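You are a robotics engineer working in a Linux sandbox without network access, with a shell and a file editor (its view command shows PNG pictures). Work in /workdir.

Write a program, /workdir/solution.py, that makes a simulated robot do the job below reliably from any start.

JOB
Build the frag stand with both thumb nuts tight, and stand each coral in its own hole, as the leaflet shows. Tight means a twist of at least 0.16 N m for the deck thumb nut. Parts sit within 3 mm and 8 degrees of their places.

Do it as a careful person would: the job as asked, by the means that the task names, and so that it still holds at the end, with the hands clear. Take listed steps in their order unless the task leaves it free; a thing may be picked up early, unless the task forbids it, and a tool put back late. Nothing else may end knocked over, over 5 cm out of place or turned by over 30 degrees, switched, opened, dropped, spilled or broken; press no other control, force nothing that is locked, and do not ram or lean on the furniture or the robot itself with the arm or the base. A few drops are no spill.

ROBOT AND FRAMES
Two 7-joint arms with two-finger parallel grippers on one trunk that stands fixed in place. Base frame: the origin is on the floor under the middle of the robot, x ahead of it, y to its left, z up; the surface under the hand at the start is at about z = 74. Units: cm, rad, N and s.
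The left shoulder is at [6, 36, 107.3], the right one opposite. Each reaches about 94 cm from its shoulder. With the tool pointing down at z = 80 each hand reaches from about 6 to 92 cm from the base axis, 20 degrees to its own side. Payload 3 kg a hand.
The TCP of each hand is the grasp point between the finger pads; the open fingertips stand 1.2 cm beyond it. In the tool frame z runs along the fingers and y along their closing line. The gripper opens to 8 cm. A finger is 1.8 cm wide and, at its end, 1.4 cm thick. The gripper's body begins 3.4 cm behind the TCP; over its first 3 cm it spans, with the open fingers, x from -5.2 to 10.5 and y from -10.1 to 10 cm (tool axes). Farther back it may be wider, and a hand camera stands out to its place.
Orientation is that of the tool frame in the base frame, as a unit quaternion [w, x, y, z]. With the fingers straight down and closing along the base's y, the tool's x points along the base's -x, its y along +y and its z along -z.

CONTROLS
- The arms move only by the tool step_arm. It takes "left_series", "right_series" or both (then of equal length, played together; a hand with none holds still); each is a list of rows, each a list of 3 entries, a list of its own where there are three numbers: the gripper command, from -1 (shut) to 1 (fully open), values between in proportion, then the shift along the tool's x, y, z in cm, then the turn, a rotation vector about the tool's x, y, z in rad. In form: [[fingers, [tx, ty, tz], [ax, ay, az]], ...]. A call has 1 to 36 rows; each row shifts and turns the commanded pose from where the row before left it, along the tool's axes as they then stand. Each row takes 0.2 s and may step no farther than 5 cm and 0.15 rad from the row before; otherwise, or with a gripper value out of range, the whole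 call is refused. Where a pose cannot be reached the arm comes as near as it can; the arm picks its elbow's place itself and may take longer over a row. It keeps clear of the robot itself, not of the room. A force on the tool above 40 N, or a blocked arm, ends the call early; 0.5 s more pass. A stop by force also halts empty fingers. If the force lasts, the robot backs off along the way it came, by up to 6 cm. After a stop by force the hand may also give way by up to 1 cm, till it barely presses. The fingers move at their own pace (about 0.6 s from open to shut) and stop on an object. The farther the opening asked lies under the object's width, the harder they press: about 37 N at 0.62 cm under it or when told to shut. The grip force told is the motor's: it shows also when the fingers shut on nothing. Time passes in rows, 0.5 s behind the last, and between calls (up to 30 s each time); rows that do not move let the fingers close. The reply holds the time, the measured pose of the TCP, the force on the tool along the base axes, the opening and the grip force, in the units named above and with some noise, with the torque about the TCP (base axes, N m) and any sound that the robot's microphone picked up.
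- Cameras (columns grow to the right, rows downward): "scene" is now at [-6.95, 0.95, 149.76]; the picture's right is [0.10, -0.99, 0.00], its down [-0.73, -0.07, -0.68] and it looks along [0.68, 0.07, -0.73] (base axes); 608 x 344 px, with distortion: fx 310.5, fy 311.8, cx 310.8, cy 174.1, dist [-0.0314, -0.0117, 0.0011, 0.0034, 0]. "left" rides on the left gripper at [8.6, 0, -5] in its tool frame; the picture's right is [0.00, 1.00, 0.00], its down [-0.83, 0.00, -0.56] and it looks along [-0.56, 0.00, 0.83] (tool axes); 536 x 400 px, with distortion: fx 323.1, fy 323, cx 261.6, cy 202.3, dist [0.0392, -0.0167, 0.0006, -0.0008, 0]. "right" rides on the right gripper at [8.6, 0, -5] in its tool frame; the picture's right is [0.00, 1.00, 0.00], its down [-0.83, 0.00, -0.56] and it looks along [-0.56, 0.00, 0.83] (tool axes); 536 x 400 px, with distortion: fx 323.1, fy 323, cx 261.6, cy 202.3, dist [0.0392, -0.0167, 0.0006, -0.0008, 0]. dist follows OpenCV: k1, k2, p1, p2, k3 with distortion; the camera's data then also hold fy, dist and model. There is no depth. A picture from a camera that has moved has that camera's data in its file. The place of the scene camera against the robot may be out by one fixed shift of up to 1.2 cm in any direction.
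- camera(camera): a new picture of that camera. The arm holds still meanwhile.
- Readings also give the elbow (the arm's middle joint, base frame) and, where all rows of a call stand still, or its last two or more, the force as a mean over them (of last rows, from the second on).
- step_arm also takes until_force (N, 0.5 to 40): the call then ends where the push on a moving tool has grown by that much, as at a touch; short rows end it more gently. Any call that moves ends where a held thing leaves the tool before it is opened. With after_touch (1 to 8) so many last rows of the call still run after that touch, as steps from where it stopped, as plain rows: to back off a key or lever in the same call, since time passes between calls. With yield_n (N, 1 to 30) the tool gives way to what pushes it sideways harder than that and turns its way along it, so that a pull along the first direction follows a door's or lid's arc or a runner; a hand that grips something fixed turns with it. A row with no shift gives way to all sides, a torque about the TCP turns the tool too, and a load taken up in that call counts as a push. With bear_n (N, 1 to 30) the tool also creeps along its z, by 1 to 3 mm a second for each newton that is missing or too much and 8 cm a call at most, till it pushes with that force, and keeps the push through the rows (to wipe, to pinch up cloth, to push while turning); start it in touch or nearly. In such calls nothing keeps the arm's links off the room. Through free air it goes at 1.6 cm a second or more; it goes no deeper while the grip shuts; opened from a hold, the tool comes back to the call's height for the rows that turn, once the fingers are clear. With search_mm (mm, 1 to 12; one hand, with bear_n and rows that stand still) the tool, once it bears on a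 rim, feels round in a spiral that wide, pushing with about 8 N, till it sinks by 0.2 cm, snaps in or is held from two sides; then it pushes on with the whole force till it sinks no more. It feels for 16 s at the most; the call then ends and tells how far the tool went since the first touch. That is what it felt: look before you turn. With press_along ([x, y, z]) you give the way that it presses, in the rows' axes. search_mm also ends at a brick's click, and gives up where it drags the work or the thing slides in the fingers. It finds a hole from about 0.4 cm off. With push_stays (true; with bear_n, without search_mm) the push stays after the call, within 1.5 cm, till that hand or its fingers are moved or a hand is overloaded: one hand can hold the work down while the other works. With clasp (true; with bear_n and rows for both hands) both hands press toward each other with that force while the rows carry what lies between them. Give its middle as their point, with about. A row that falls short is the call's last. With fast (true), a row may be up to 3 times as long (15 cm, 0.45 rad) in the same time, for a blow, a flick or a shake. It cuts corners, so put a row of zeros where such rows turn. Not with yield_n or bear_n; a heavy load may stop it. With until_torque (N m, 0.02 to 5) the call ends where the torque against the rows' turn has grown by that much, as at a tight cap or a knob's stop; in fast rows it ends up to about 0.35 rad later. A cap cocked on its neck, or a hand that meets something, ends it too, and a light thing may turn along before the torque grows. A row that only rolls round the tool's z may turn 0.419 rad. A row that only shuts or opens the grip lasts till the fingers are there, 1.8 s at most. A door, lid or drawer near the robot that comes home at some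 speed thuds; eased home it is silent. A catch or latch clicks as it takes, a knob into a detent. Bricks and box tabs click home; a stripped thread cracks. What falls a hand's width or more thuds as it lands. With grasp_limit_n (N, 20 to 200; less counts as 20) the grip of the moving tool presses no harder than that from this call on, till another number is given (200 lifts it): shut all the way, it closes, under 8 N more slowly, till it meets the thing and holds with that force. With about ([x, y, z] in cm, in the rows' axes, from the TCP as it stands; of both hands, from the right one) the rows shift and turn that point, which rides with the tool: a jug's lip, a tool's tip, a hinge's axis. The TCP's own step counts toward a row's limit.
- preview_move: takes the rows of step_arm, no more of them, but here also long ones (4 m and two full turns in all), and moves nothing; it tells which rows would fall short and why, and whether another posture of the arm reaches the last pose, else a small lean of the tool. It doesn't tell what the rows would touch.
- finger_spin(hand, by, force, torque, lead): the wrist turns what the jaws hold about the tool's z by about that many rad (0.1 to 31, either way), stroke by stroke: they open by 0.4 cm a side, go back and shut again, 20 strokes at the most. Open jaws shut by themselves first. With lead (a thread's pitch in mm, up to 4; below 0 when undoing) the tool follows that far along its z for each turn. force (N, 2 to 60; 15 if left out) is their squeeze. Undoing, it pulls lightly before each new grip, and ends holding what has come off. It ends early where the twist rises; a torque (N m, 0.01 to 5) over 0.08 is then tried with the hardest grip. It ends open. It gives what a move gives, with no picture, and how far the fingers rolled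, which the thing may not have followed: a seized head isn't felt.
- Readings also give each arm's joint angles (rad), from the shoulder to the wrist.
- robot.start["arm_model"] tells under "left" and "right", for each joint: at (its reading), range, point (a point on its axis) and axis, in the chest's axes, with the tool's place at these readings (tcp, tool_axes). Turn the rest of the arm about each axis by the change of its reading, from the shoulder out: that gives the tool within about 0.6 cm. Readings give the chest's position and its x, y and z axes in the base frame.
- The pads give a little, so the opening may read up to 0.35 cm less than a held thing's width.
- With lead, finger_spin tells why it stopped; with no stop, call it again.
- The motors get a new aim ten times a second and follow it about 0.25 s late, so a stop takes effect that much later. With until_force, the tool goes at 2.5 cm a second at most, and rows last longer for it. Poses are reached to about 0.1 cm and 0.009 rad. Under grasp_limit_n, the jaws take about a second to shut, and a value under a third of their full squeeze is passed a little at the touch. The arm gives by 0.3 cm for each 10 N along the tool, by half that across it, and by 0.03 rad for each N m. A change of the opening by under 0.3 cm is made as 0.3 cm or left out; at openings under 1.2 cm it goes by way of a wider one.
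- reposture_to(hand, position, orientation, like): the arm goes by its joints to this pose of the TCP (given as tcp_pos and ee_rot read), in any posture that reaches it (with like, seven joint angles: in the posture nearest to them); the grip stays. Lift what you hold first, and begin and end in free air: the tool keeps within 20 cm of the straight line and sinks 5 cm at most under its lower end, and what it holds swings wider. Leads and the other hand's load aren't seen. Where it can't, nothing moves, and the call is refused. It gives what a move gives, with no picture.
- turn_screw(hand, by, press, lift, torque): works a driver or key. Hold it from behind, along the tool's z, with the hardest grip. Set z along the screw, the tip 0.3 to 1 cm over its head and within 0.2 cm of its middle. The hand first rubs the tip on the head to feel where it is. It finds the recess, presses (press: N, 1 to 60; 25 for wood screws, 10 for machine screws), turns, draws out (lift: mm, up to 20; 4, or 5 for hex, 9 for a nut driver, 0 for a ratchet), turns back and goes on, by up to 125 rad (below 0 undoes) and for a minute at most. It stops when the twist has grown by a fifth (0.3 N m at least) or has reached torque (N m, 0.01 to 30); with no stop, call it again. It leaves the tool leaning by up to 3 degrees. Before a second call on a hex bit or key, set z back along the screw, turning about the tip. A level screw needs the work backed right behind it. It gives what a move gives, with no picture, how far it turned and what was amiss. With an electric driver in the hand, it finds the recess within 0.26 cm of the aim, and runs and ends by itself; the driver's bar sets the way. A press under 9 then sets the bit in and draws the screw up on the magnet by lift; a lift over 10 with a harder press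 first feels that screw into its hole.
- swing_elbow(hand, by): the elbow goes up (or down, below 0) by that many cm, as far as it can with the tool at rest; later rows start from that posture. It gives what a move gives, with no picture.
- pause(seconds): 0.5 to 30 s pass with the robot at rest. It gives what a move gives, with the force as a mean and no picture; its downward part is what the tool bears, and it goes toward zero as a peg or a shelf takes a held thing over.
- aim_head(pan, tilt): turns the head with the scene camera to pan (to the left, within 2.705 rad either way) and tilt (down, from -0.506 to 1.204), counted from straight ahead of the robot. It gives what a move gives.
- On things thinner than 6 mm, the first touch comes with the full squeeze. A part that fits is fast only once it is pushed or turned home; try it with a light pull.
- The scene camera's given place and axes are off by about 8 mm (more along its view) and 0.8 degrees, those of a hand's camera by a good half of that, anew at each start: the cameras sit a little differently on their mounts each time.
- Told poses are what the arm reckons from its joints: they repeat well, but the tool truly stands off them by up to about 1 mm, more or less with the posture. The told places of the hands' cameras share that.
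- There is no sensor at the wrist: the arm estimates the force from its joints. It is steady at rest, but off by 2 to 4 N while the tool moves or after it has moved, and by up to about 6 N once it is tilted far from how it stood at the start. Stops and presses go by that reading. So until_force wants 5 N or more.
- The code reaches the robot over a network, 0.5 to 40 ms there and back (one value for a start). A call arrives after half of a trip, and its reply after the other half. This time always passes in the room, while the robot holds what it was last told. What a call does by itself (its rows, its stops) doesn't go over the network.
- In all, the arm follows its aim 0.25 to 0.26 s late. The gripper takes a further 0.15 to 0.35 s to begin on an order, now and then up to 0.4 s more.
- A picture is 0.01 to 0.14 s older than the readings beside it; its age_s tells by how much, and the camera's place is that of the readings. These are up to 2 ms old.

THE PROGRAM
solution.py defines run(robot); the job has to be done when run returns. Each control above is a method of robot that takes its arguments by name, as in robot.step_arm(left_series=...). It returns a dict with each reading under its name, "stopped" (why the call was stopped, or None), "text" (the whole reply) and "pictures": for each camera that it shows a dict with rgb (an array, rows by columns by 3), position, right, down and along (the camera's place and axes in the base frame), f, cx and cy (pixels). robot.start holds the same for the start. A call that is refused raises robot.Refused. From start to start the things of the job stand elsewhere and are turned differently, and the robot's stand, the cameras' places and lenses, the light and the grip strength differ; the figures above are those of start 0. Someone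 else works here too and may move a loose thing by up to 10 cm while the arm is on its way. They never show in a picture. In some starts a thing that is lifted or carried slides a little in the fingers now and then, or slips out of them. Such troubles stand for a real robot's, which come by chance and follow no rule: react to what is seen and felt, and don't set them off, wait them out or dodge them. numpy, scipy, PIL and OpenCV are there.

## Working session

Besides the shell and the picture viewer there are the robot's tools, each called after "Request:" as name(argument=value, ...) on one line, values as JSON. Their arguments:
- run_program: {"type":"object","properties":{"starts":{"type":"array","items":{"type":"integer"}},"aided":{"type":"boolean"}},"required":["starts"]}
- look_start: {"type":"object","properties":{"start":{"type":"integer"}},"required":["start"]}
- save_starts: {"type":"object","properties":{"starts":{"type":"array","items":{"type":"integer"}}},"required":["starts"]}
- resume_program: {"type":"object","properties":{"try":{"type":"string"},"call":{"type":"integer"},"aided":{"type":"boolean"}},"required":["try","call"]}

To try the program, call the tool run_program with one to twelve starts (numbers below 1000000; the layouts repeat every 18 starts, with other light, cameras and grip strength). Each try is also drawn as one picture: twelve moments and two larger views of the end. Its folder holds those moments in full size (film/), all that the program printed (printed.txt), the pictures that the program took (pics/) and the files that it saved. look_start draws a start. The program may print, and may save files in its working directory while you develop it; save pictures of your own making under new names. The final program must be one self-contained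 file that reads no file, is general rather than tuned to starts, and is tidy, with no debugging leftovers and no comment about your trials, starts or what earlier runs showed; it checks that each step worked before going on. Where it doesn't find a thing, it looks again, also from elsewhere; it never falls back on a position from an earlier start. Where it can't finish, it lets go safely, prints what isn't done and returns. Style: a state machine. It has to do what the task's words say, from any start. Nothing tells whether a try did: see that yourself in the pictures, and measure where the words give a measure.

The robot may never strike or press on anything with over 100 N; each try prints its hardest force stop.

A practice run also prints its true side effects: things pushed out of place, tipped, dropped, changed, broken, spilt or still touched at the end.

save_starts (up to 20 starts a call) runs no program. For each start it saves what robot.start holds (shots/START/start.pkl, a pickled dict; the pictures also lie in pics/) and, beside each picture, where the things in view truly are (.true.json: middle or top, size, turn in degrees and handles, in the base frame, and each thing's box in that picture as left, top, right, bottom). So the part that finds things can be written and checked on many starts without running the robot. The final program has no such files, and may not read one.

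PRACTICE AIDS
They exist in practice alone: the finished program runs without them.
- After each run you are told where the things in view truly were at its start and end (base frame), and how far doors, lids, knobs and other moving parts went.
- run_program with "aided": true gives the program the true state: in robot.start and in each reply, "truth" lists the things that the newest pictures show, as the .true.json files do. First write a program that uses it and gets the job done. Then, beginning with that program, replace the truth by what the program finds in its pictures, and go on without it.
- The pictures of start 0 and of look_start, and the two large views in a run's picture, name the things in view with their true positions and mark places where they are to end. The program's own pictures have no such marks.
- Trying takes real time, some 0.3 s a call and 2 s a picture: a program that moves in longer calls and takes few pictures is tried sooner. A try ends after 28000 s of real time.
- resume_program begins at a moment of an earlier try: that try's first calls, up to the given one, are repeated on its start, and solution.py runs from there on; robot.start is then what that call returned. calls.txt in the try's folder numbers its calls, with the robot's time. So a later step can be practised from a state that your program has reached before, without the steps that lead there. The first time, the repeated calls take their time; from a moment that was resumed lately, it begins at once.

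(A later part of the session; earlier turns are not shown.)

```bash
cd /workdir && cat dev/p2_view.py && cat dev/p4z_spacers.py
```

```text
# ---------------------------------------------------------------- pictures

TABLE_COLOUR = np.array([0.44, 0.50, 0.55], np.float32)


class View:
    """A hand camera's picture, with the colours balanced on the table."""

    def __init__(self, picture, hand, mount, tcp, tool, opening):
        self.hand, self.mount = hand, mount
        self.tcp, self.tool, self.opening = tcp, tool, opening
        self.told_place = np.array(picture["position"], float)
        told = np.array([picture[k] for k in ("right", "down", "along")], float).T
        self.told_axes = Rotation.from_matrix(told).as_matrix()
        self.lens = np.array([[picture["f"], 0.0, picture["cx"]],
                              [0.0, picture.get("fy", picture["f"]), picture["cy"]], [0.0, 0.0, 1.0]])
        self.dist = np.array(picture.get("dist", [0.0] * 5), float)
        self.raw = np.asarray(picture["rgb"])
        self.gain = np.ones(3, np.float32)
        self.maps = {}
        self.correct()

    @property
    def rgb(self):
        return self.raw * self.gain

    def correct(self, margin=6):
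        """Apply the mount's calibration and mask the fingers."""
        self.place = self.told_place + self.told_axes @ self.mount[:3]
        self.axes = self.told_axes @ turn(self.mount[3:])
        fingers = [box_corners(*box) @ self.tool.T + self.tcp for box in finger_boxes(self.opening)]
        self.free = self.clear = ~self.cover(fingers, margin)

    def mask(self, solids):
        """Note which pixels are clear of the fingers and of some solids."""
        self.clear = self.free & ~self.cover(solids, 3)

    def balance(self, solids, fallback):
        """Scale the colours so that the bare table looks the same in every picture."""
        self.maps = {}
        rows, cols = np.mgrid[2:self.raw.shape[0]:5, 2:self.raw.shape[1]:5].reshape(2, -1)
        x, y, _ = self.on_level(np.c_[cols, rows], TABLE).T
        bare = (self.free & ~self.cover(solids, 5))[rows, cols] & (x > 40) & (x < 95) & (abs(y) < 60)
        colours = self.raw[rows[bare], cols[bare]].astype(np.float32) + 1
        colours = colours[colours.max(axis=1) < 243]
        if len(colours) < 250:
            self.gain = fallback
            return
        blueness = colours[:, 2] / colours[:, 0]
        low, high = np.percentile(blueness, (45, 90))
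        self.gain = TABLE_COLOUR / np.median(colours[(blueness >= low) & (blueness <= high)], axis=0)

    def project(self, points):
        """Pixels of points; points behind the camera land far outside the picture."""
        local = (points - self.place) @ self.axes
        depth = np.maximum(local[..., 2], 0.05)
        x, y = local[..., 0] / depth, local[..., 1] / depth
        r2 = np.minimum(x * x + y * y, 1.5)
        k1, k2, p1, p2, k3 = self.dist
        radial = 1 + r2 * (k1 + r2 * (k2 + r2 * k3))
        near = r2 < 1.5
        xd = x * radial + near * (2 * p1 * x * y + p2 * (r2 + 2 * x * x))
        yd = y * radial + near * (p1 * (r2 + 2 * y * y) + 2 * p2 * x * y)
        return np.stack([xd * self.lens[0, 0] + self.lens[0, 2], yd * self.lens[1, 1] + self.lens[1, 2]], -1)

    def normalised(self, pixels):
        return cv2.undistortPoints(np.asarray(pixels, float).reshape(-1, 1, 2), self.lens, self.dist)[:, 0]

    def on_level(self, pixels, z):
        """Where the rays through pixels meet a level plane."""
        flat = self.normalised(pixels)
        rays = np.c_[flat, np.ones(len(flat))] @ self.axes.T
        return self.place + rays * ((z - self.place[2]) / np.minimum(rays[:, 2:], -1e-3))

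    def cover(self, solids, margin=0):
        """Mask of the pixels that convex solids, each given by its corners, take up."""
        mask = np.zeros(self.raw.shape[:2], np.uint8)
        for corners in solids:
            depth = (corners - self.place) @ self.axes[:, 2]
            front, behind = depth > 1.0, depth <= 1.0
            if not front.any():
                continue
            share = (depth[front, None] - 1.0) / (depth[front, None] - depth[behind])
            cuts = corners[front, None] + share[..., None] * (corners[behind] - corners[front, None])
            pixels = self.project(np.r_[corners[front], cuts.reshape(-1, 3)])
            cv2.fillConvexPoly(mask, cv2.convexHull(np.round(pixels).astype(np.int32)), 1)
        if margin:
            mask = cv2.dilate(mask, np.ones((2 * margin + 1,) * 2, np.uint8))
        return mask > 0

    def sample(self, image, points, usable=None):
        """Values of an image at points (a two-dimensional array of them), and where they count."""
        pixels = self.project(points).astype(np.float32)
        values = cv2.remap(image, pixels, None, cv2.INTER_LINEAR, borderMode=cv2.BORDER_REPLICATE)
        mask = (self.free if usable is None else usable).astype(np.uint8)
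        return values, cv2.remap(mask, pixels, None, cv2.INTER_NEAREST) > 0

    def scale(self, points, directions):
        """Pixels per cm for small steps from points along directions."""
        return np.linalg.norm(self.project(points + 0.1 * directions) - self.project(points), axis=-1) * 10

    def edges(self, image, points, normals, reach, usable=None):
        """Offset along each normal to the steepest rise of an image, and how clear that rise is."""
        steps = np.linspace(-1.3 * reach, 1.3 * reach, 53)
        values, seen = self.sample(image, points[:, None] + steps[:, None] * normals[:, None], usable)
        rise = ndimage.gaussian_filter1d(values, 2.0, axis=1, order=1, mode="nearest")
        rows, best = np.arange(len(points)), 6 + rise[:, 6:-6].argmax(axis=1)
        before, peak, after = (rise[rows, best + k] for k in (-1, 0, 1))
        shift = np.clip((before - after) / np.minimum(2 * (before - 2 * peak + after), -1e-9), -0.5, 0.5)
        contrast = (values[rows, best + 5] - values[rows, best - 5]) / (values[rows, best] + 0.08)
        clear = seen[:, 10:-10].all(axis=1) & (peak >= before) & (peak >= after)
        return steps[best] + shift * (steps[1] - steps[0]), np.clip(contrast / 0.15, 0, 1) * clear


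def nearest_views(views, point, count):
    showing = [view for view in views if view.sample(view.raw, point + ring(4)[None] * 1.2)[1].all()]
    return sorted(showing, key=lambda view: np.linalg.norm(view.place - point))[:count]


def robust_solve(rows, targets, weights, scale, damping):
    """Weighted linear least squares that lets outliers go; also gives the final weights."""
    used = weights
    for spread in (4 * scale, 2 * scale, scale, scale, scale):
        solution = np.linalg.solve(rows.T @ (rows * used[:, None]) + np.diag(damping), rows.T @ (used * targets))
        used = weights / (1 + ((rows @ solution - targets) / spread) ** 2) ** 2
    return solution, used


CELL = 0.4
GRID = np.stack(np.meshgrid(np.arange(26.0, 112.0, CELL), np.arange(-74.0, 74.0, CELL), [0.0], indexing="ij"), -1)[:, :, 0]


def top_down(views, images, z):
    """The mean of several pictures' maps, laid on the grid at a height."""
    total, count = np.zeros((2, *GRID.shape[:2]), np.float32)
    for view, image in zip(views, images):
        values, seen = view.sample(image, GRID + UP * z)
        total += values * seen
        count += seen
    return total / (count + 0.7)


def best_match(layers, yaws, reach, x_range):
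    """Score, place and turn at which patterns, functions of (along, across), suit their maps best."""
    span = np.arange(-int(reach / CELL), int(reach / CELL) + 1) * CELL
    dx, dy = np.meshgrid(span, span, indexing="ij")
    allowed = (GRID[..., 0] > x_range[0]) & (GRID[..., 0] < x_range[1]) & (abs(GRID[..., 1]) < 42)
    best = (-np.inf, 0.0, 0.0, 0.0)
    for yaw in yaws:
        c, s = math.cos(yaw), math.sin(yaw)
        score = np.where(allowed, 0.0, -9.0)
        for image, pattern in layers:
            kernel = pattern(c * dx + s * dy, c * dy - s * dx).astype(np.float32)
            score += cv2.filter2D(image, -1, kernel / abs(kernel).sum(), borderType=cv2.BORDER_REPLICATE)
        i, j = np.unravel_index(score.argmax(), score.shape)
        best = max(best, (score[i, j], *GRID[i, j, :2], yaw))
    return best


# ---------------------------------------------------------------- white plates and calibration

def fit_hole(view, brightness, centre, radius):
    """Centre and radius of the dark round hole near a point, or None."""
    spokes, centre = ring(32), centre.copy()
    for reach in (0.3, 0.2):
        offsets, weights = view.edges(brightness, centre + radius * spokes, spokes, reach)
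        if weights.sum() < 26:
            return None
        step, used = robust_solve(np.c_[spokes[:, :2], np.ones(32)], offsets, weights, 0.05, [1e-3] * 3)
        centre[:2] += step[:2]
        radius += step[2]
    return (centre, radius) if used.sum() > 20 and 0.25 < radius < 0.85 else None


def find_holes(view, level=RACK_TOP):
    """Holes in the white plates that a picture shows, as points at the plates' height."""
    red = np.ascontiguousarray(view.rgb[..., 0])
    around = cv2.morphologyEx(cv2.GaussianBlur(red, (0, 0), 1), cv2.MORPH_CLOSE, np.ones((41, 41), np.uint8))
    dark = (red < 0.7 * around) & (around > TABLE_COLOUR[0]) & view.free
    _, _, stats, middles = cv2.connectedComponentsWithStats(dark.astype(np.uint8))
    holes = []
    for area, pixel in zip(stats[1:, cv2.CC_STAT_AREA], middles[1:]):
        centre, right, below = view.on_level(pixel + np.array([[0, 0], [1, 0], [0, 1]]), level)
        radius = math.sqrt(area * abs(np.cross(right - centre, below - centre)[2]) / math.pi)
        hole = fit_hole(view, red, centre, radius) if area > 12 and 0.2 < radius < 0.9 else None
        if hole:
            holes.append(hole[0])
    return holes


def match_holes(holes, pattern, pitch, top):
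    """The plate whose pattern explains most holes, and how many of its own holes were met."""
    local = np.c_[pattern, np.full(len(pattern), top)]
    best = (0.0, 0, None)
    for a, b in itertools.permutations(holes, 2):
        if abs(np.linalg.norm(b - a) - 2 * pitch) < 0.6 and (b - a)[0] >= 0:
            yaw = math.atan2(b[1] - a[1], b[0] - a[0])
            offsets = local[:, :2] @ turn(UP * yaw)[:2, :2].T
            middles = (a + b)[:2] / 2 - offsets
            gaps = np.linalg.norm((middles[:, None] + offsets)[:, :, None] - holes[:, :2], axis=-1).min(axis=2)
            scores = np.clip(1.5 - gaps, 0, 1).sum(axis=1)
            k = scores.argmax()
            if scores[k] > best[0]:
                best = (scores[k], int((gaps[k] < 1.0).sum()), Plate(*middles[k], yaw, top))
    return best[2], best[1]


def merge_holes(holes):
    """One place for each hole, out of the sightings in several pictures."""
    groups = []
    for hole in holes:
        group = next((g for g in groups if np.linalg.norm(np.mean(g, axis=0) - hole) < 1.5), None)
        if group is None:
            groups.append([hole])
        else:
            group.append(hole)
    return np.array([np.mean(g, axis=0) for g in groups]).reshape(-1, 3)


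def find_white_plates(views, calibrate=False):
    """The deck on its rest and the racks; can fit the cameras' mounts to their holes on the way."""
    sightings = [(view, hole) for view in views for hole in find_holes(view)]
    holes = merge_holes([hole for _, hole in sightings])
    plates, matches = [], []
    for pattern, pitch, top, least in ((DECK_HOLES + DECK_EYES, 4.6, DECK_REST_TOP, 6),
                                       (RACK_HOLES, 5.8, RACK_TOP, 5), (RACK_HOLES, 5.8, RACK_TOP, 5)):
        plate, met = match_holes(holes, pattern, pitch, top)
        if met < least:
            continue
        for u, v in pattern:
            holes = holes[np.linalg.norm(holes - plate.at(u, v), axis=1) > 1.5]
            matches += [(len(plates), u, v, view, view.normalised(view.project(hole))[0])
                        for view, hole in sightings if np.linalg.norm(hole - plate.at(u, v)) < 1.6]
        plates.append(plate)
    if calibrate and matches:
        adjust_bundle(views, plates, matches)
    decks = [p for p in plates if p.top == DECK_REST_TOP]
    return (decks[0] if decks else None), [p for p in plates if p.top == RACK_TOP]


def adjust_bundle(views, plates, matches):
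    """Refine the plates' places and both cameras' mounts together."""
    index, u, v, seen_by, seen = zip(*matches)
    index, u, v, seen = map(np.array, (index, u, v, seen))
    side = np.array([HANDS.index(view.hand) for view in seen_by])
    places = np.array([view.told_place for view in seen_by])
    axes = np.array([view.told_axes for view in seen_by])
    tops = np.array([plate.top for plate in plates])[index]
    spread = np.tile([0.5] * 3 + [0.008] * 3, 2)

    def errors(values):
        mounts = values[:12].reshape(2, 6)
        x, y, yaw = values[12:].reshape(-1, 3)[index].T
        points = np.c_[x + u * np.cos(yaw) - v * np.sin(yaw), y + u * np.sin(yaw) + v * np.cos(yaw), tops]
        local = np.einsum("ni,nij->nj", points - places, axes) - mounts[side, :3]
        local = np.einsum("ni,nij->nj", local, turn(mounts[:, 3:])[side])
        return np.r_[((local[:, :2] / local[:, 2:] - seen) / 0.0015).ravel(), values[:12] / spread]

    start = np.r_[np.zeros(12), np.ravel([(p.x, p.y, p.yaw) for p in plates])]
    values = optimize.least_squares(errors, start, loss="soft_l1", f_scale=1.5, x_scale="jac").x
    for plate, (x, y, yaw) in zip(plates, values[12:].reshape(-1, 3)):
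        plate.x, plate.y, plate.yaw = x, y, yaw
    for view in views:
        view.mount[:] = values[:12].reshape(2, 6)[HANDS.index(view.hand)]
        view.correct()



# ---------------------------------------------------------------- the spacers
# They are as dark as the base and the shadows, so they are known by their edges.

TUMBLED = [turn(heading(angle) * tilt) @ UP
           for tilt, sweep, count in ((1.57, math.pi, 14), (1.25, math.tau, 20), (0.95, math.tau, 18), (0.6, math.tau, 12))
           for angle in np.arange(count) * sweep / count]
SCAN_REACH = 3.2


def darkness(view):
    """How dark each pixel is against the table, with narrow gleams left out."""
    if "dark" not in view.maps:
        rgb = cv2.morphologyEx(cv2.GaussianBlur(view.rgb, (0, 0), 0.6), cv2.MORPH_OPEN, np.ones((5, 5), np.uint8))
        view.maps["dark"] = np.clip((0.8 - (rgb / TABLE_COLOUR).max(axis=2)) / 0.25, 0, 1)
    return view.maps["dark"]


def darkness_at(views, points, scenery):
    """Which pictures show each of some points (a two-dimensional array of them), and how dark they show it."""
    darks, shown = zip(*(view.sample(darkness(view), points) for view in views))
    shown = np.array(shown) & [~scenery.hides(points, view.place) for view in views]
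    return shown, (darks * shown).sum(axis=0) / (shown.sum(axis=0) + 0.1)


def fit_spacer(views, body, scenery):
    """Fit a spacer closely; gives it with a score from 0 to 1."""
    body, share = fit_outline(views, body, outline_among(scenery), 0.13 * freedoms_of(body), 400 if body.plumb else 1200)
    shown, dark = darkness_at(views, body.spine()[None, 1:-1], scenery)
    rests = scenery.gaps(body.skin()).min() < 0.4 and scenery.gaps(body.spine()[2:-2]).min() > 0.7
    return body, rests * min(1.0, share / 0.55) * min(1.0, (dark * shown).sum() / (0.6 * shown.sum() + 0.1))


def scan(views, centre, levels, axes, scenery, others):
    """For each of some axes the spacer near a point whose outline the pictures show best; the likely ones, best first."""
    span = np.arange(-SCAN_REACH, SCAN_REACH + 0.1, 0.2)
    places = np.stack(np.meshgrid(centre[0] + span, centre[1] + span, levels), -1).reshape(-1, 3)
    shown, dark = (found[..., 0, :] for found in darkness_at(views, places[None], scenery))
    dark *= scenery.gaps(places) > 0.8
    for body in others:
        dark *= spatial.cKDTree(body.spine()).query(places, distance_upper_bound=2.0)[0] > (1.8 if body.kind == "spacer" else 0.9)
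    bodies = [Body("spacer", "black", centre - axis * HEIGHTS["spacer"] / 2, axis) for axis in axes]
    shares = np.zeros((len(axes), len(places)), np.float32)
    for view, seen in zip(views, shown):
        size = int(3.2 * view.lens[0, 0] / ((centre - view.place) @ view.axes[:, 2]))
        pixels = np.clip(np.round(view.project(places)), 0, np.array(view.raw.shape[1::-1]) - 1).astype(int)
        (left, top), (right, bottom) = np.maximum(pixels.min(axis=0) - size, 0), pixels.max(axis=0) + size
        edges = cv2.split(cv2.GaussianBlur(edge_map(view)[top:bottom, left:right], (0, 0), size / 22) * size / 22)
        for share, body in zip(shares, bodies):
            marks, kernels = body_marks(view.place, body), np.zeros((2 * size + 1, 2 * size + 1, 2), np.float32)
            cols, rows = np.clip(np.round(view.project(marks[:, :3]) - view.project(centre)), -size, size).astype(int).T
            np.add.at(kernels, (rows + size, cols + size), edge_vectors(view, marks) / len(marks))
            response = sum(cv2.filter2D(edge, -1, kernel) for edge, kernel in zip(edges, cv2.split(kernels)))
            share += seen * response[pixels[:, 1] - top, pixels[:, 0] - left]
    shares *= np.minimum(1.0, dark / 0.7) / (shown.sum(axis=0) + 1.0)
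    return [bodies[k].placed(places[shares[k].argmax()], axes[k]) for k in np.argsort(-shares.max(axis=1)) if shares[k].max() > 0.12]


def locate_spacer(views, spot, scenery, others=()):
    """The spacer that stands or lies near a spot, or None, and the score of that."""
    centre = np.array([*spot[:2], TABLE + 2.0])
    views, fits = nearest_views(views, centre, 9), [(None, 0.0)]
    for levels, axes in ((np.array([TABLE, RACK_TOP, BASE_TOP]) + 2.0, [UP]), (np.arange(TABLE + 1.05, BASE_TOP + 1.3, 0.25), TUMBLED)):
        if views and max(score for _, score in fits) < 0.85:
            fits += [fit_spacer(views, body, scenery) for body in scan(views, centre, levels, axes, scenery, others)[:4]]
    return max(fits, key=lambda fit: fit[1])


def find_spacers(views, count, scenery, others):
    """Up to so many spacers; the dark places are searched, those that stand out first."""
    promise, fits = np.zeros(GRID.shape[:2]), []
    for places in (GRID + UP * z for z in (TABLE + 1.1, TABLE + 2.2, BASE_TOP + 1.0)):
        dark = ndimage.uniform_filter(darkness_at(views, places, scenery)[1], 3)
        likely = (dark > 0.7) & (scenery.gaps(places) > 0.9) & (GRID[..., 0] > 33)
        promise = np.maximum(promise, likely * (1 + dark - ndimage.gaussian_filter(dark, 5)))
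    for _ in range(45):
        if promise.max() == 0 or sum(score > 0.75 for _, score in fits) >= count:
            break
        spot = GRID[np.unravel_index(promise.argmax(), promise.shape)]
        promise[abs(GRID - spot).max(axis=2) < SCAN_REACH] = 0
        body, score = locate_spacer(views, spot, scenery, others)
        if DBG and score>.3: print('    spot',spot,body and (body.middle,round(body.tilt,2)),round(score,2))
        rivals = [fit for fit in fits if body and fit[0].gap(body.middle) < 1.8]
        if score > max([0.45] + [fit[1] for fit in rivals]):
            fits = [fit for fit in fits if fit[0].gap(body.middle) >= 1.8] + [(body, score)]
    return [body for body, _ in sorted(fits, key=lambda fit: -fit[1])[:count]]

DBG=1
```

```bash
cd /workdir && cat dev/p4_parts.py
```

```text
# ---------------------------------------------------------------- corals, nuts and spacers

CORALS = ("branch", "dome", "polyp")
HUES = {"red": 1, "orange": 23, "yellow": 52, "green": 118, "teal": 173, "blue": 222, "purple": 267, "pink": 334}

# Each shape is a stack of cylinders: bottom, top, radius, how solid, how coloured, how bare.
PLUG = ((0.0, 1.6, 0.54, 1, 0, 1), (1.6, 2.4, 1.5, 1, 0, 1))
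SHAPES = {kind: np.array(layers, np.float32) for kind, layers in {
    "branch": PLUG + ((2.4, 2.55, 1.3, 1, 1, 0), (2.55, 5.8, 0.5, 0.9, 1, 0), (3.4, 6.4, 1.1, 0.4, 1, 0)),
    "dome": PLUG + ((2.4, 3.2, 1.38, 1, 1, 0), (3.2, 3.8, 1.17, 1, 1, 0), (3.8, 4.25, 0.75, 1, 1, 0)),
    "polyp": PLUG + ((2.4, 2.55, 1.3, 1, 1, 0), (2.55, 3.5, 1.05, 0.8, 1, 0), (3.5, 4.05, 1.33, 0.85, 0.95, 0)),
    "nut": ((0.0, 0.5, 0.7, 1, 1, 0), (0.5, 1.7, 1.22, 1, 1, 0)),
    "spacer": ((0.0, 4.0, 1.08, 1, 1, 0),)}.items()}
HEIGHTS = {"branch": 6.6, "dome": 4.4, "polyp": 4.2, "nut": 1.7, "spacer": 4.0, "deck": THICK}
# The turned pieces of each part, whose edges are sharp: bottom, top, radius.
TURNED = {"spacer": ((0.0, 4.0, 1.08),), "nut": ((0.0, 0.55, 0.78), (0.55, 1.7, 1.2)),
          **dict.fromkeys(CORALS, ((0.1, 1.6, 0.55), (1.6, 2.25, 1.51)))}
# Circles that show on each part from one end, at a bore or where the colour begins: height, radius, end.
CIRCLES = {"spacer": ((4.0, 0.49, 1), (0.0, 0.49, -1)), "nut": ((1.7, 0.33, 1), (0.0, 0.33, -1)),
           **dict.fromkeys(CORALS, ((2.4, 1.31, 1),))}


@dataclass
class Body:
    """A round part: the middle of its bottom and its axis."""
    kind: str
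    colour: str
    foot: np.ndarray
    axis: np.ndarray

    def at(self, height):
        return self.foot + self.axis * height

    @property
    def middle(self):
        return self.at(HEIGHTS[self.kind] / 2)

    @property
    def heart(self):
        """The middle of its coloured piece."""
        return self.middle + self.axis * 1.2 * (self.kind in CORALS)

    @property
    def tilt(self):
        return math.acos(np.clip(self.axis[2], -1, 1))

    @property
    def plumb(self):
        return abs(self.axis[2]) == 1

    def skin(self):
        """Points all over its outside."""
        spokes = ring(14)[:, :2] @ np.array(across(self.axis))
        rings = [self.at(z) + spokes * (radius + 0.7 * (1 - solid))
                 for low, high, radius, solid in SHAPES[self.kind][:, :4]
                 for z in np.linspace(low, high, 2 + int((high - low) / 0.9))]
        return np.concatenate([*rings, self.at(HEIGHTS[self.kind]) + spokes[::3] * 0.5, self.foot[None]])

    def gap(self, points):
        """The least distance of some points from its axis."""
        return np.linalg.norm(self.spine()[:, None] - points, axis=-1).min()

    def spine(self):
        return np.linspace(self.foot, self.at(HEIGHTS[self.kind]), 7)

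    def shifted(self, change):
        """This body after a shift and a turn about its middle."""
        return self.placed(self.middle + change[:3], turn(change[3:]) @ self.axis)

    def placed(self, middle, axis):
        return Body(self.kind, self.colour, middle - axis * HEIGHTS[self.kind] / 2, axis)


def body_marks(eye, body):
    """The sharp edges of a body that face a place."""
    sides = np.array(across(body.axis))
    level, height = sides @ (eye - body.foot), body.axis @ (eye - body.foot)
    marks = [circle_marks(body.at(z), body.axis, radius) for z, radius, end in CIRCLES[body.kind] if end * (height - z) > 0]
    for low, high, radius in TURNED[body.kind]:
        for z, capped in ((low, height < low), (high, height > high)):
            rim = circle_marks(body.at(z), body.axis, radius, int(radius * 40))
            marks.append(rim[((rim[:, :3] - body.at(z)) @ sides.T @ level > radius ** 2) != capped])
        for sign in (-1, 1):
            angle = math.atan2(level[1], level[0]) + sign * math.acos(min(1.0, radius / np.linalg.norm(level)))
            side = radius * heading(angle)[:2] @ sides
            marks.append([[*(body.at(z) + side), *body.axis] for z in np.arange(low + 0.08, high, 0.16)])
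    marks = np.concatenate(marks)
    rays = marks[:, :3] + unit(eye - marks[:, :3]) * np.arange(0.3, 6.0, 0.15)[:, None, None] - body.foot
    up, out = rays @ body.axis, np.linalg.norm(rays @ sides.T, axis=-1)
    inside = [(up > low) & (up < high) & (out < radius - 0.05) for low, high, radius in SHAPES[body.kind][:, :3]]
    return marks[~np.any(inside, axis=(0, 1))]


def body_outline(view, body):
    """The edges that a picture shows of a body in the open; of the deck, which lies across the hand, its bores."""
    if body.kind != "deck":
        return shown_marks(view, body_marks(view.place, body), view.free)
    along = np.cross(view.tool[:, 1], body.axis)
    marks = [circle_marks(body.at(THICK) + u * along, body.axis, radius, 20) for u, _, radius in DECK_BORES]
    return shown_marks(view, np.concatenate(marks), view.free)


def outline_among(scenery):
    """The outline of a body that the plates may hide in part."""
    def outline(view, body):
        marks = body_outline(view, body)
        return marks[~scenery.hides(marks[:, :3], view.place)]
    return outline


def wide_areas(view, mask):
    """The parts of a mask that are too wide to belong to a coral or a spacer."""
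    size = int(4.2 * view.lens[0, 0] / max(view.place[2] - TABLE - 3, 12.0)) | 1
    wide = cv2.morphologyEx(mask.astype(np.uint8), cv2.MORPH_OPEN, np.ones((size, size), np.uint8))
    return cv2.dilate(wide, np.ones((7, 7), np.uint8))


def colour_maps(view, colour):
    """How far each pixel shows a colour and a bare plug, and how much it tells about either."""
    if colour not in view.maps:
        rgb = cv2.GaussianBlur(view.rgb, (0, 0), 0.6)
        hue, saturation, value = cv2.split(cv2.cvtColor(rgb, cv2.COLOR_RGB2HSV))
        vivid = np.clip((saturation - 0.33) / 0.14, 0, 1) * np.clip(value / 0.06 - 1, 0, 1)
        warmth = (rgb[..., 0] - rgb[..., 2]) / (rgb[..., 0] + rgb[..., 2] + 0.03)
        if colour == "black":
            dark = np.clip((0.7 - rgb[..., 2] / TABLE_COLOUR[2]) / 0.2, 0, 1) * (1 - vivid * (value > 0.2))
            shadow = np.clip((-0.06 - cv2.blur(warmth, (3, 3))) / 0.04, 0, 1) * np.clip(value / 0.07 - 1.3, 0, 1)
            tells = 1 - wide_areas(view, dark > 0.1)
            maps = [dark * tells, 0 * dark, tells * (1 - 0.8 * shadow * np.minimum(2 * dark, 1)), 0 * dark]
        else:
            gaps = abs((np.arange(361)[:, None] - list(HUES.values()) + 180) % 360 - 180)
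            own = vivid * (gaps.argmin(axis=1) == list(HUES).index(colour))[hue.astype(int)]
            bare = np.clip((warmth + 0.06) / 0.08, 0, 1) * (1 - vivid)
            tells = 1 - vivid * (own == 0)
            maps = [own, bare, tells, tells * (1 - wide_areas(view, (warmth > -0.06) | (view.raw[..., 2] > 250)))]
        view.maps[colour] = np.round(np.dstack(maps) * 255).astype(np.uint8)
    return view.maps[colour] * np.float32(1 / 255)


class Sight:
    """The rays of some pictures round a place, and what each of them shows."""

    def __init__(self, views, colour, centre, scenery, pitch, radius):
        span = np.arange(-radius, radius + 0.01, pitch)
        a, b = (g[np.hypot(*np.meshgrid(span, span)) <= radius] for g in np.meshgrid(span, span))
        parts = [np.zeros((0, 10))]
        for view in views:
            first, second = across(unit(centre - view.place))
            points = centre + np.outer(a, first) + np.outer(b, second)
            values, seen = (found[0] for found in view.sample(colour_maps(view, colour), points[None], view.clear))
            rays = unit(points - view.place)
            over, hidden = scenery.screens(points, rays)
            sharp = min(1.0, 30.0 / np.linalg.norm(centre - view.place)) ** 2
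            weights = values[:, 2:] * (sharp * seen * np.where(hidden, values[:, 0], 1))[:, None]
            weights[:, 1] *= 0.7 * ~over
            if colour == "black":
                weights[:, 0] *= ~over | (values[:, 0] < 0.1)
            parts.append(np.c_[points - centre, rays, values[:, :2], weights][weights[:, 0] > 0.01])
        table = np.concatenate(parts).astype(np.float32).T.copy()
        self.centre, self.pitch = centre, pitch
        self.points, self.rays, self.shown, self.weights = table[:3], table[3:6], table[6:8], table[8:]

    def paint(self, bodies, soft):
        """What the rays would show of each of several placings of one body: colour, then plug."""
        bottom, top, radius, solid, coloured, bare = SHAPES[bodies[0].kind].T[:, :, None, None]
        feet = np.array([body.foot - self.centre for body in bodies], np.float32)
        axes = np.array([body.axis for body in bodies], np.float32)
        cos = axes @ self.rays
        sin = np.sqrt(np.maximum(1 - cos * cos, 1e-5))
        depth = -feet @ self.rays
        depth += (self.points * self.rays).sum(axis=0)
        up = (axes @ self.points - (axes * feet).sum(axis=1)[:, None] - depth * cos) / sin
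        square = (self.points ** 2).sum(axis=0) - 2 * feet @ self.points + (feet ** 2).sum(axis=1)[:, None]
        side = np.sqrt(np.maximum(square - depth * depth - up * up, 1e-5))
        beyond = abs(up - (top + bottom) / 2 * sin) - (top - bottom) / 2 * sin
        flat = radius * np.maximum(abs(cos), 0.03)
        p, q = np.maximum(beyond, 0) / flat, side / radius
        size = np.sqrt(p * p + q * q)
        gap = size * (size - 1) / np.sqrt((p / flat) ** 2 + (q / radius) ** 2)
        gap = np.maximum(np.maximum(gap, side - radius), beyond - flat)
        covers = solid * np.clip(0.5 - gap / (2 * soft), 0, 1)
        tints, images = np.stack([coloured, bare], axis=1), []
        for order in (1, -1):
            image = np.zeros((2, *cos.shape), np.float32)
            for cover, tint in zip(covers[::order], tints[::order]):
                image += cover * (tint - image)
            images.append(image)
        return np.where(cos < 0, *images).swapaxes(0, 1)

    def scores(self, bodies, soft=0.15):
        """Agreement, from 0 to 1, of each placing with the pictures."""
        painted = self.paint(bodies, soft)
        return (2 * (self.weights * painted * self.shown).sum(axis=(1, 2))
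                / ((self.weights * (painted ** 2 + self.shown ** 2)).sum(axis=(1, 2)) + 0.3 / self.pitch ** 2))

    def fit(self, body, freedoms, softs):
        """The placing that suits the pictures best; each freedom is a likely shift and turn."""
        values, nudges = np.zeros(len(freedoms)), np.diag(0.04 / np.linalg.norm(freedoms * [1, 1, 1, 2, 2, 2], axis=1))
        root = np.sqrt(self.weights).ravel() * self.pitch / 0.06
        for soft in softs:
            painted = self.paint([body.shifted((values + nudge) @ freedoms) for nudge in (0 * values, *nudges)], soft)
            painted = painted.reshape(len(painted), -1)
            slopes = (painted[1:] - painted[0]) / nudges.diagonal()[:, None] * root
            misses = (self.shown.ravel() - painted[0]) * root
            values = values + np.linalg.solve(slopes @ slopes.T + np.eye(len(values)), slopes @ misses - values)
        return body.shifted(values @ freedoms)


def freedoms_of(body):
    """How a body may be off: one that stands on either end only slides, another may also tumble."""
    if body.plumb:
        return np.eye(6)[:2] * 2.0
    return np.r_[np.eye(6)[:3] * [[2.0], [2.0], [1.0]], np.c_[np.zeros((2, 3)), across(body.axis)]]


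def refine(views, body, scenery):
    """Fit a body closely; gives it with a score from 0 to 1."""
    reach = min(3.9, 1.7 + HEIGHTS[body.kind] / 2)
    sight, freedoms = Sight(views, body.colour, body.middle, scenery, reach / 24, reach), freedoms_of(body)
    body, share = fit_outline(views, sight.fit(body, freedoms, (0.3, 0.2, 0.12, 0.12)), body_outline, 0.08 * freedoms)
    sharpness = {"spacer": share / 0.45, "nut": 0.5 + share / 1.2}.get(body.kind, 1.0)
    return body, sight.scores([body])[0] * min(1.0, sharpness)


def locate(views, kind, colour, spot, scenery):
    """How a part of this kind stands or lies with its colour at a spot, and the score of that."""
    views, level = nearest_views(views, spot, 6), scenery.level_at(spot)
    rough = Sight(views, colour, spot, scenery, *((0.25, 3.0) if kind == "nut" else (0.33, 4.6)))
    standing = Body(kind, colour, np.array([spot[0], spot[1], level]), UP)
    bodies = [rough.fit(standing, freedoms_of(standing), (0.7, 0.5, 0.3, 0.3))]
    if kind in CORALS:
        bodies += [replace(standing, foot=hole - UP * STEM) for hole in scenery.holes()
                   if np.linalg.norm(hole - standing.foot) < 1.5]
    if kind == "nut":
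        bodies.append(standing.placed(bodies[0].middle, -UP))
    if kind not in CORALS or rough.scores(bodies, 0.25).max() < 0.8:
        head, radius = (1.2, 1.5) if kind in CORALS else (0.0, 1.15)
        axes = [turn(heading(angle) * tilt) @ UP for tilt, count in ((1.6, 12), (2.5, 4 * (kind in CORALS)))
                for angle in np.linspace(0, math.tau, count, endpoint=False)]
        lying = [standing.placed(standing.foot + UP * radius - head * axis * [1, 1, 0], axis) for axis in axes]
        lying = [lying[k] for k in np.argsort(-rough.scores(lying, 0.5))[:3]]
        lying = [rough.fit(body, freedoms_of(body), (0.7, 0.6, 0.5, 0.4, 0.3, 0.3)) for body in lying]
        lying = [body for body in lying if body.tilt > 0.3 and -1.7 < body.skin()[:, 2].min() - level < 1.0]
        lying = sorted(lying, key=lambda body: -rough.scores([body], 0.25)[0])[:2 if kind == "nut" else 1]
        bodies += [body for body in lying if rough.scores([body], 0.25)[0] > rough.scores(bodies, 0.25).max() - 0.02]
    return max((refine(views, body, scenery) for body in bodies), key=lambda fit: fit[1] + 0.03 * fit[0].plumb)


def colour_spots(views, colour, scenery):
    """The places where most pictures show a patch of a colour, the clearest first."""
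    hiding = scenery.solids() if colour == "black" else scenery.solids()[len(scenery.slabs()):]
    maps = [colour_maps(view, colour)[..., 0] * (view.clear & ~view.cover(hiding, 1)) for view in views]
    levels = (75.2, 76.8, 78.5, 80.5, 83.0)
    votes = np.array([top_down(views, maps, z) for z in levels])
    votes = ndimage.gaussian_filter(votes, (0, 1.3, 1.3)) - ndimage.gaussian_filter(votes, (0, 6, 6))
    votes *= scenery.open_ground(GRID)
    peaks = np.argwhere((votes == ndimage.maximum_filter(votes, (9, 11, 11))) & (votes > 0.05))
    return [GRID[i, j] + UP * levels[k] for k, i, j in sorted(peaks, key=lambda peak: -votes[tuple(peak)])]


def find_bodies(views, colour, kinds, scenery, others):
    """The bodies that can be found of some kinds of one colour; `others` are known already."""
    def apart(points, bodies):
        return all(body.gap(points) > 1.3 for body in bodies)

    for view in views:
        view.mask([body.skin() for body in others if body.colour == colour])
    fits, best, total = {kind: [None] for kind in kinds}, [None] * len(kinds), 0.0
    spots = [spot for spot in colour_spots(views, colour, scenery) if apart(spot, others)]
    for spot in spots[:len(kinds) + (14 if colour == "black" else 6)]:
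        for kind in fits:
            body, score = locate(views, kind, colour, spot, scenery)
            if apart(body.spine()[1:-1], others):
                fits[kind].append((body, score))
        for choice in itertools.product(*(fits[kind] for kind in kinds)):
            chosen = [fit for fit in choice if fit]
            worth = sum(score - 0.5 - 0.12 * (body.tilt > 0) for body, score in chosen)
            if worth > total and all(apart(a.spine(), [b]) for (a, _), (b, _) in itertools.combinations(chosen, 2)):
                best, total = choice, worth
        if total > 0.35 * len(kinds):
            break
    found, missing = [fit[0] for fit in best if fit], [kind for kind, fit in zip(kinds, best) if not fit]
    return found + (find_bodies(views, colour, missing, scenery, others + found) if found and missing else [])


def sight_held(views, body, tcp, tool):
    """How a held part sits now: as it was or sunk a little, else slid and turned between the fingers."""
    def freedoms(shifts, sinking, turns):
        shifts = np.r_[tool.T * np.c_[shifts], [sinking * (UP - tool[:, 1] * tool[2, 1])]]
        spins = tool.T[:2] * np.c_[turns]
        return np.r_[np.c_[shifts, np.zeros((4, 3))], np.c_[np.cross(spins, body.middle - tcp), spins]]

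    lever = 0.3 if body.kind == "deck" else 1.0
    sunk, share = fit_outline(views, body, body_outline, freedoms([0.08, 0.08, 0.05], 0.3, [0.01, 0.02 * lever]))
    slid, better = fit_outline(views, body, body_outline, freedoms([0.35, 0.08, 0.2], 0.5, [0.04, 0.2 * lever]))
    return (slid, better) if share < min(0.42, better - 0.1) else (sunk, share)
```

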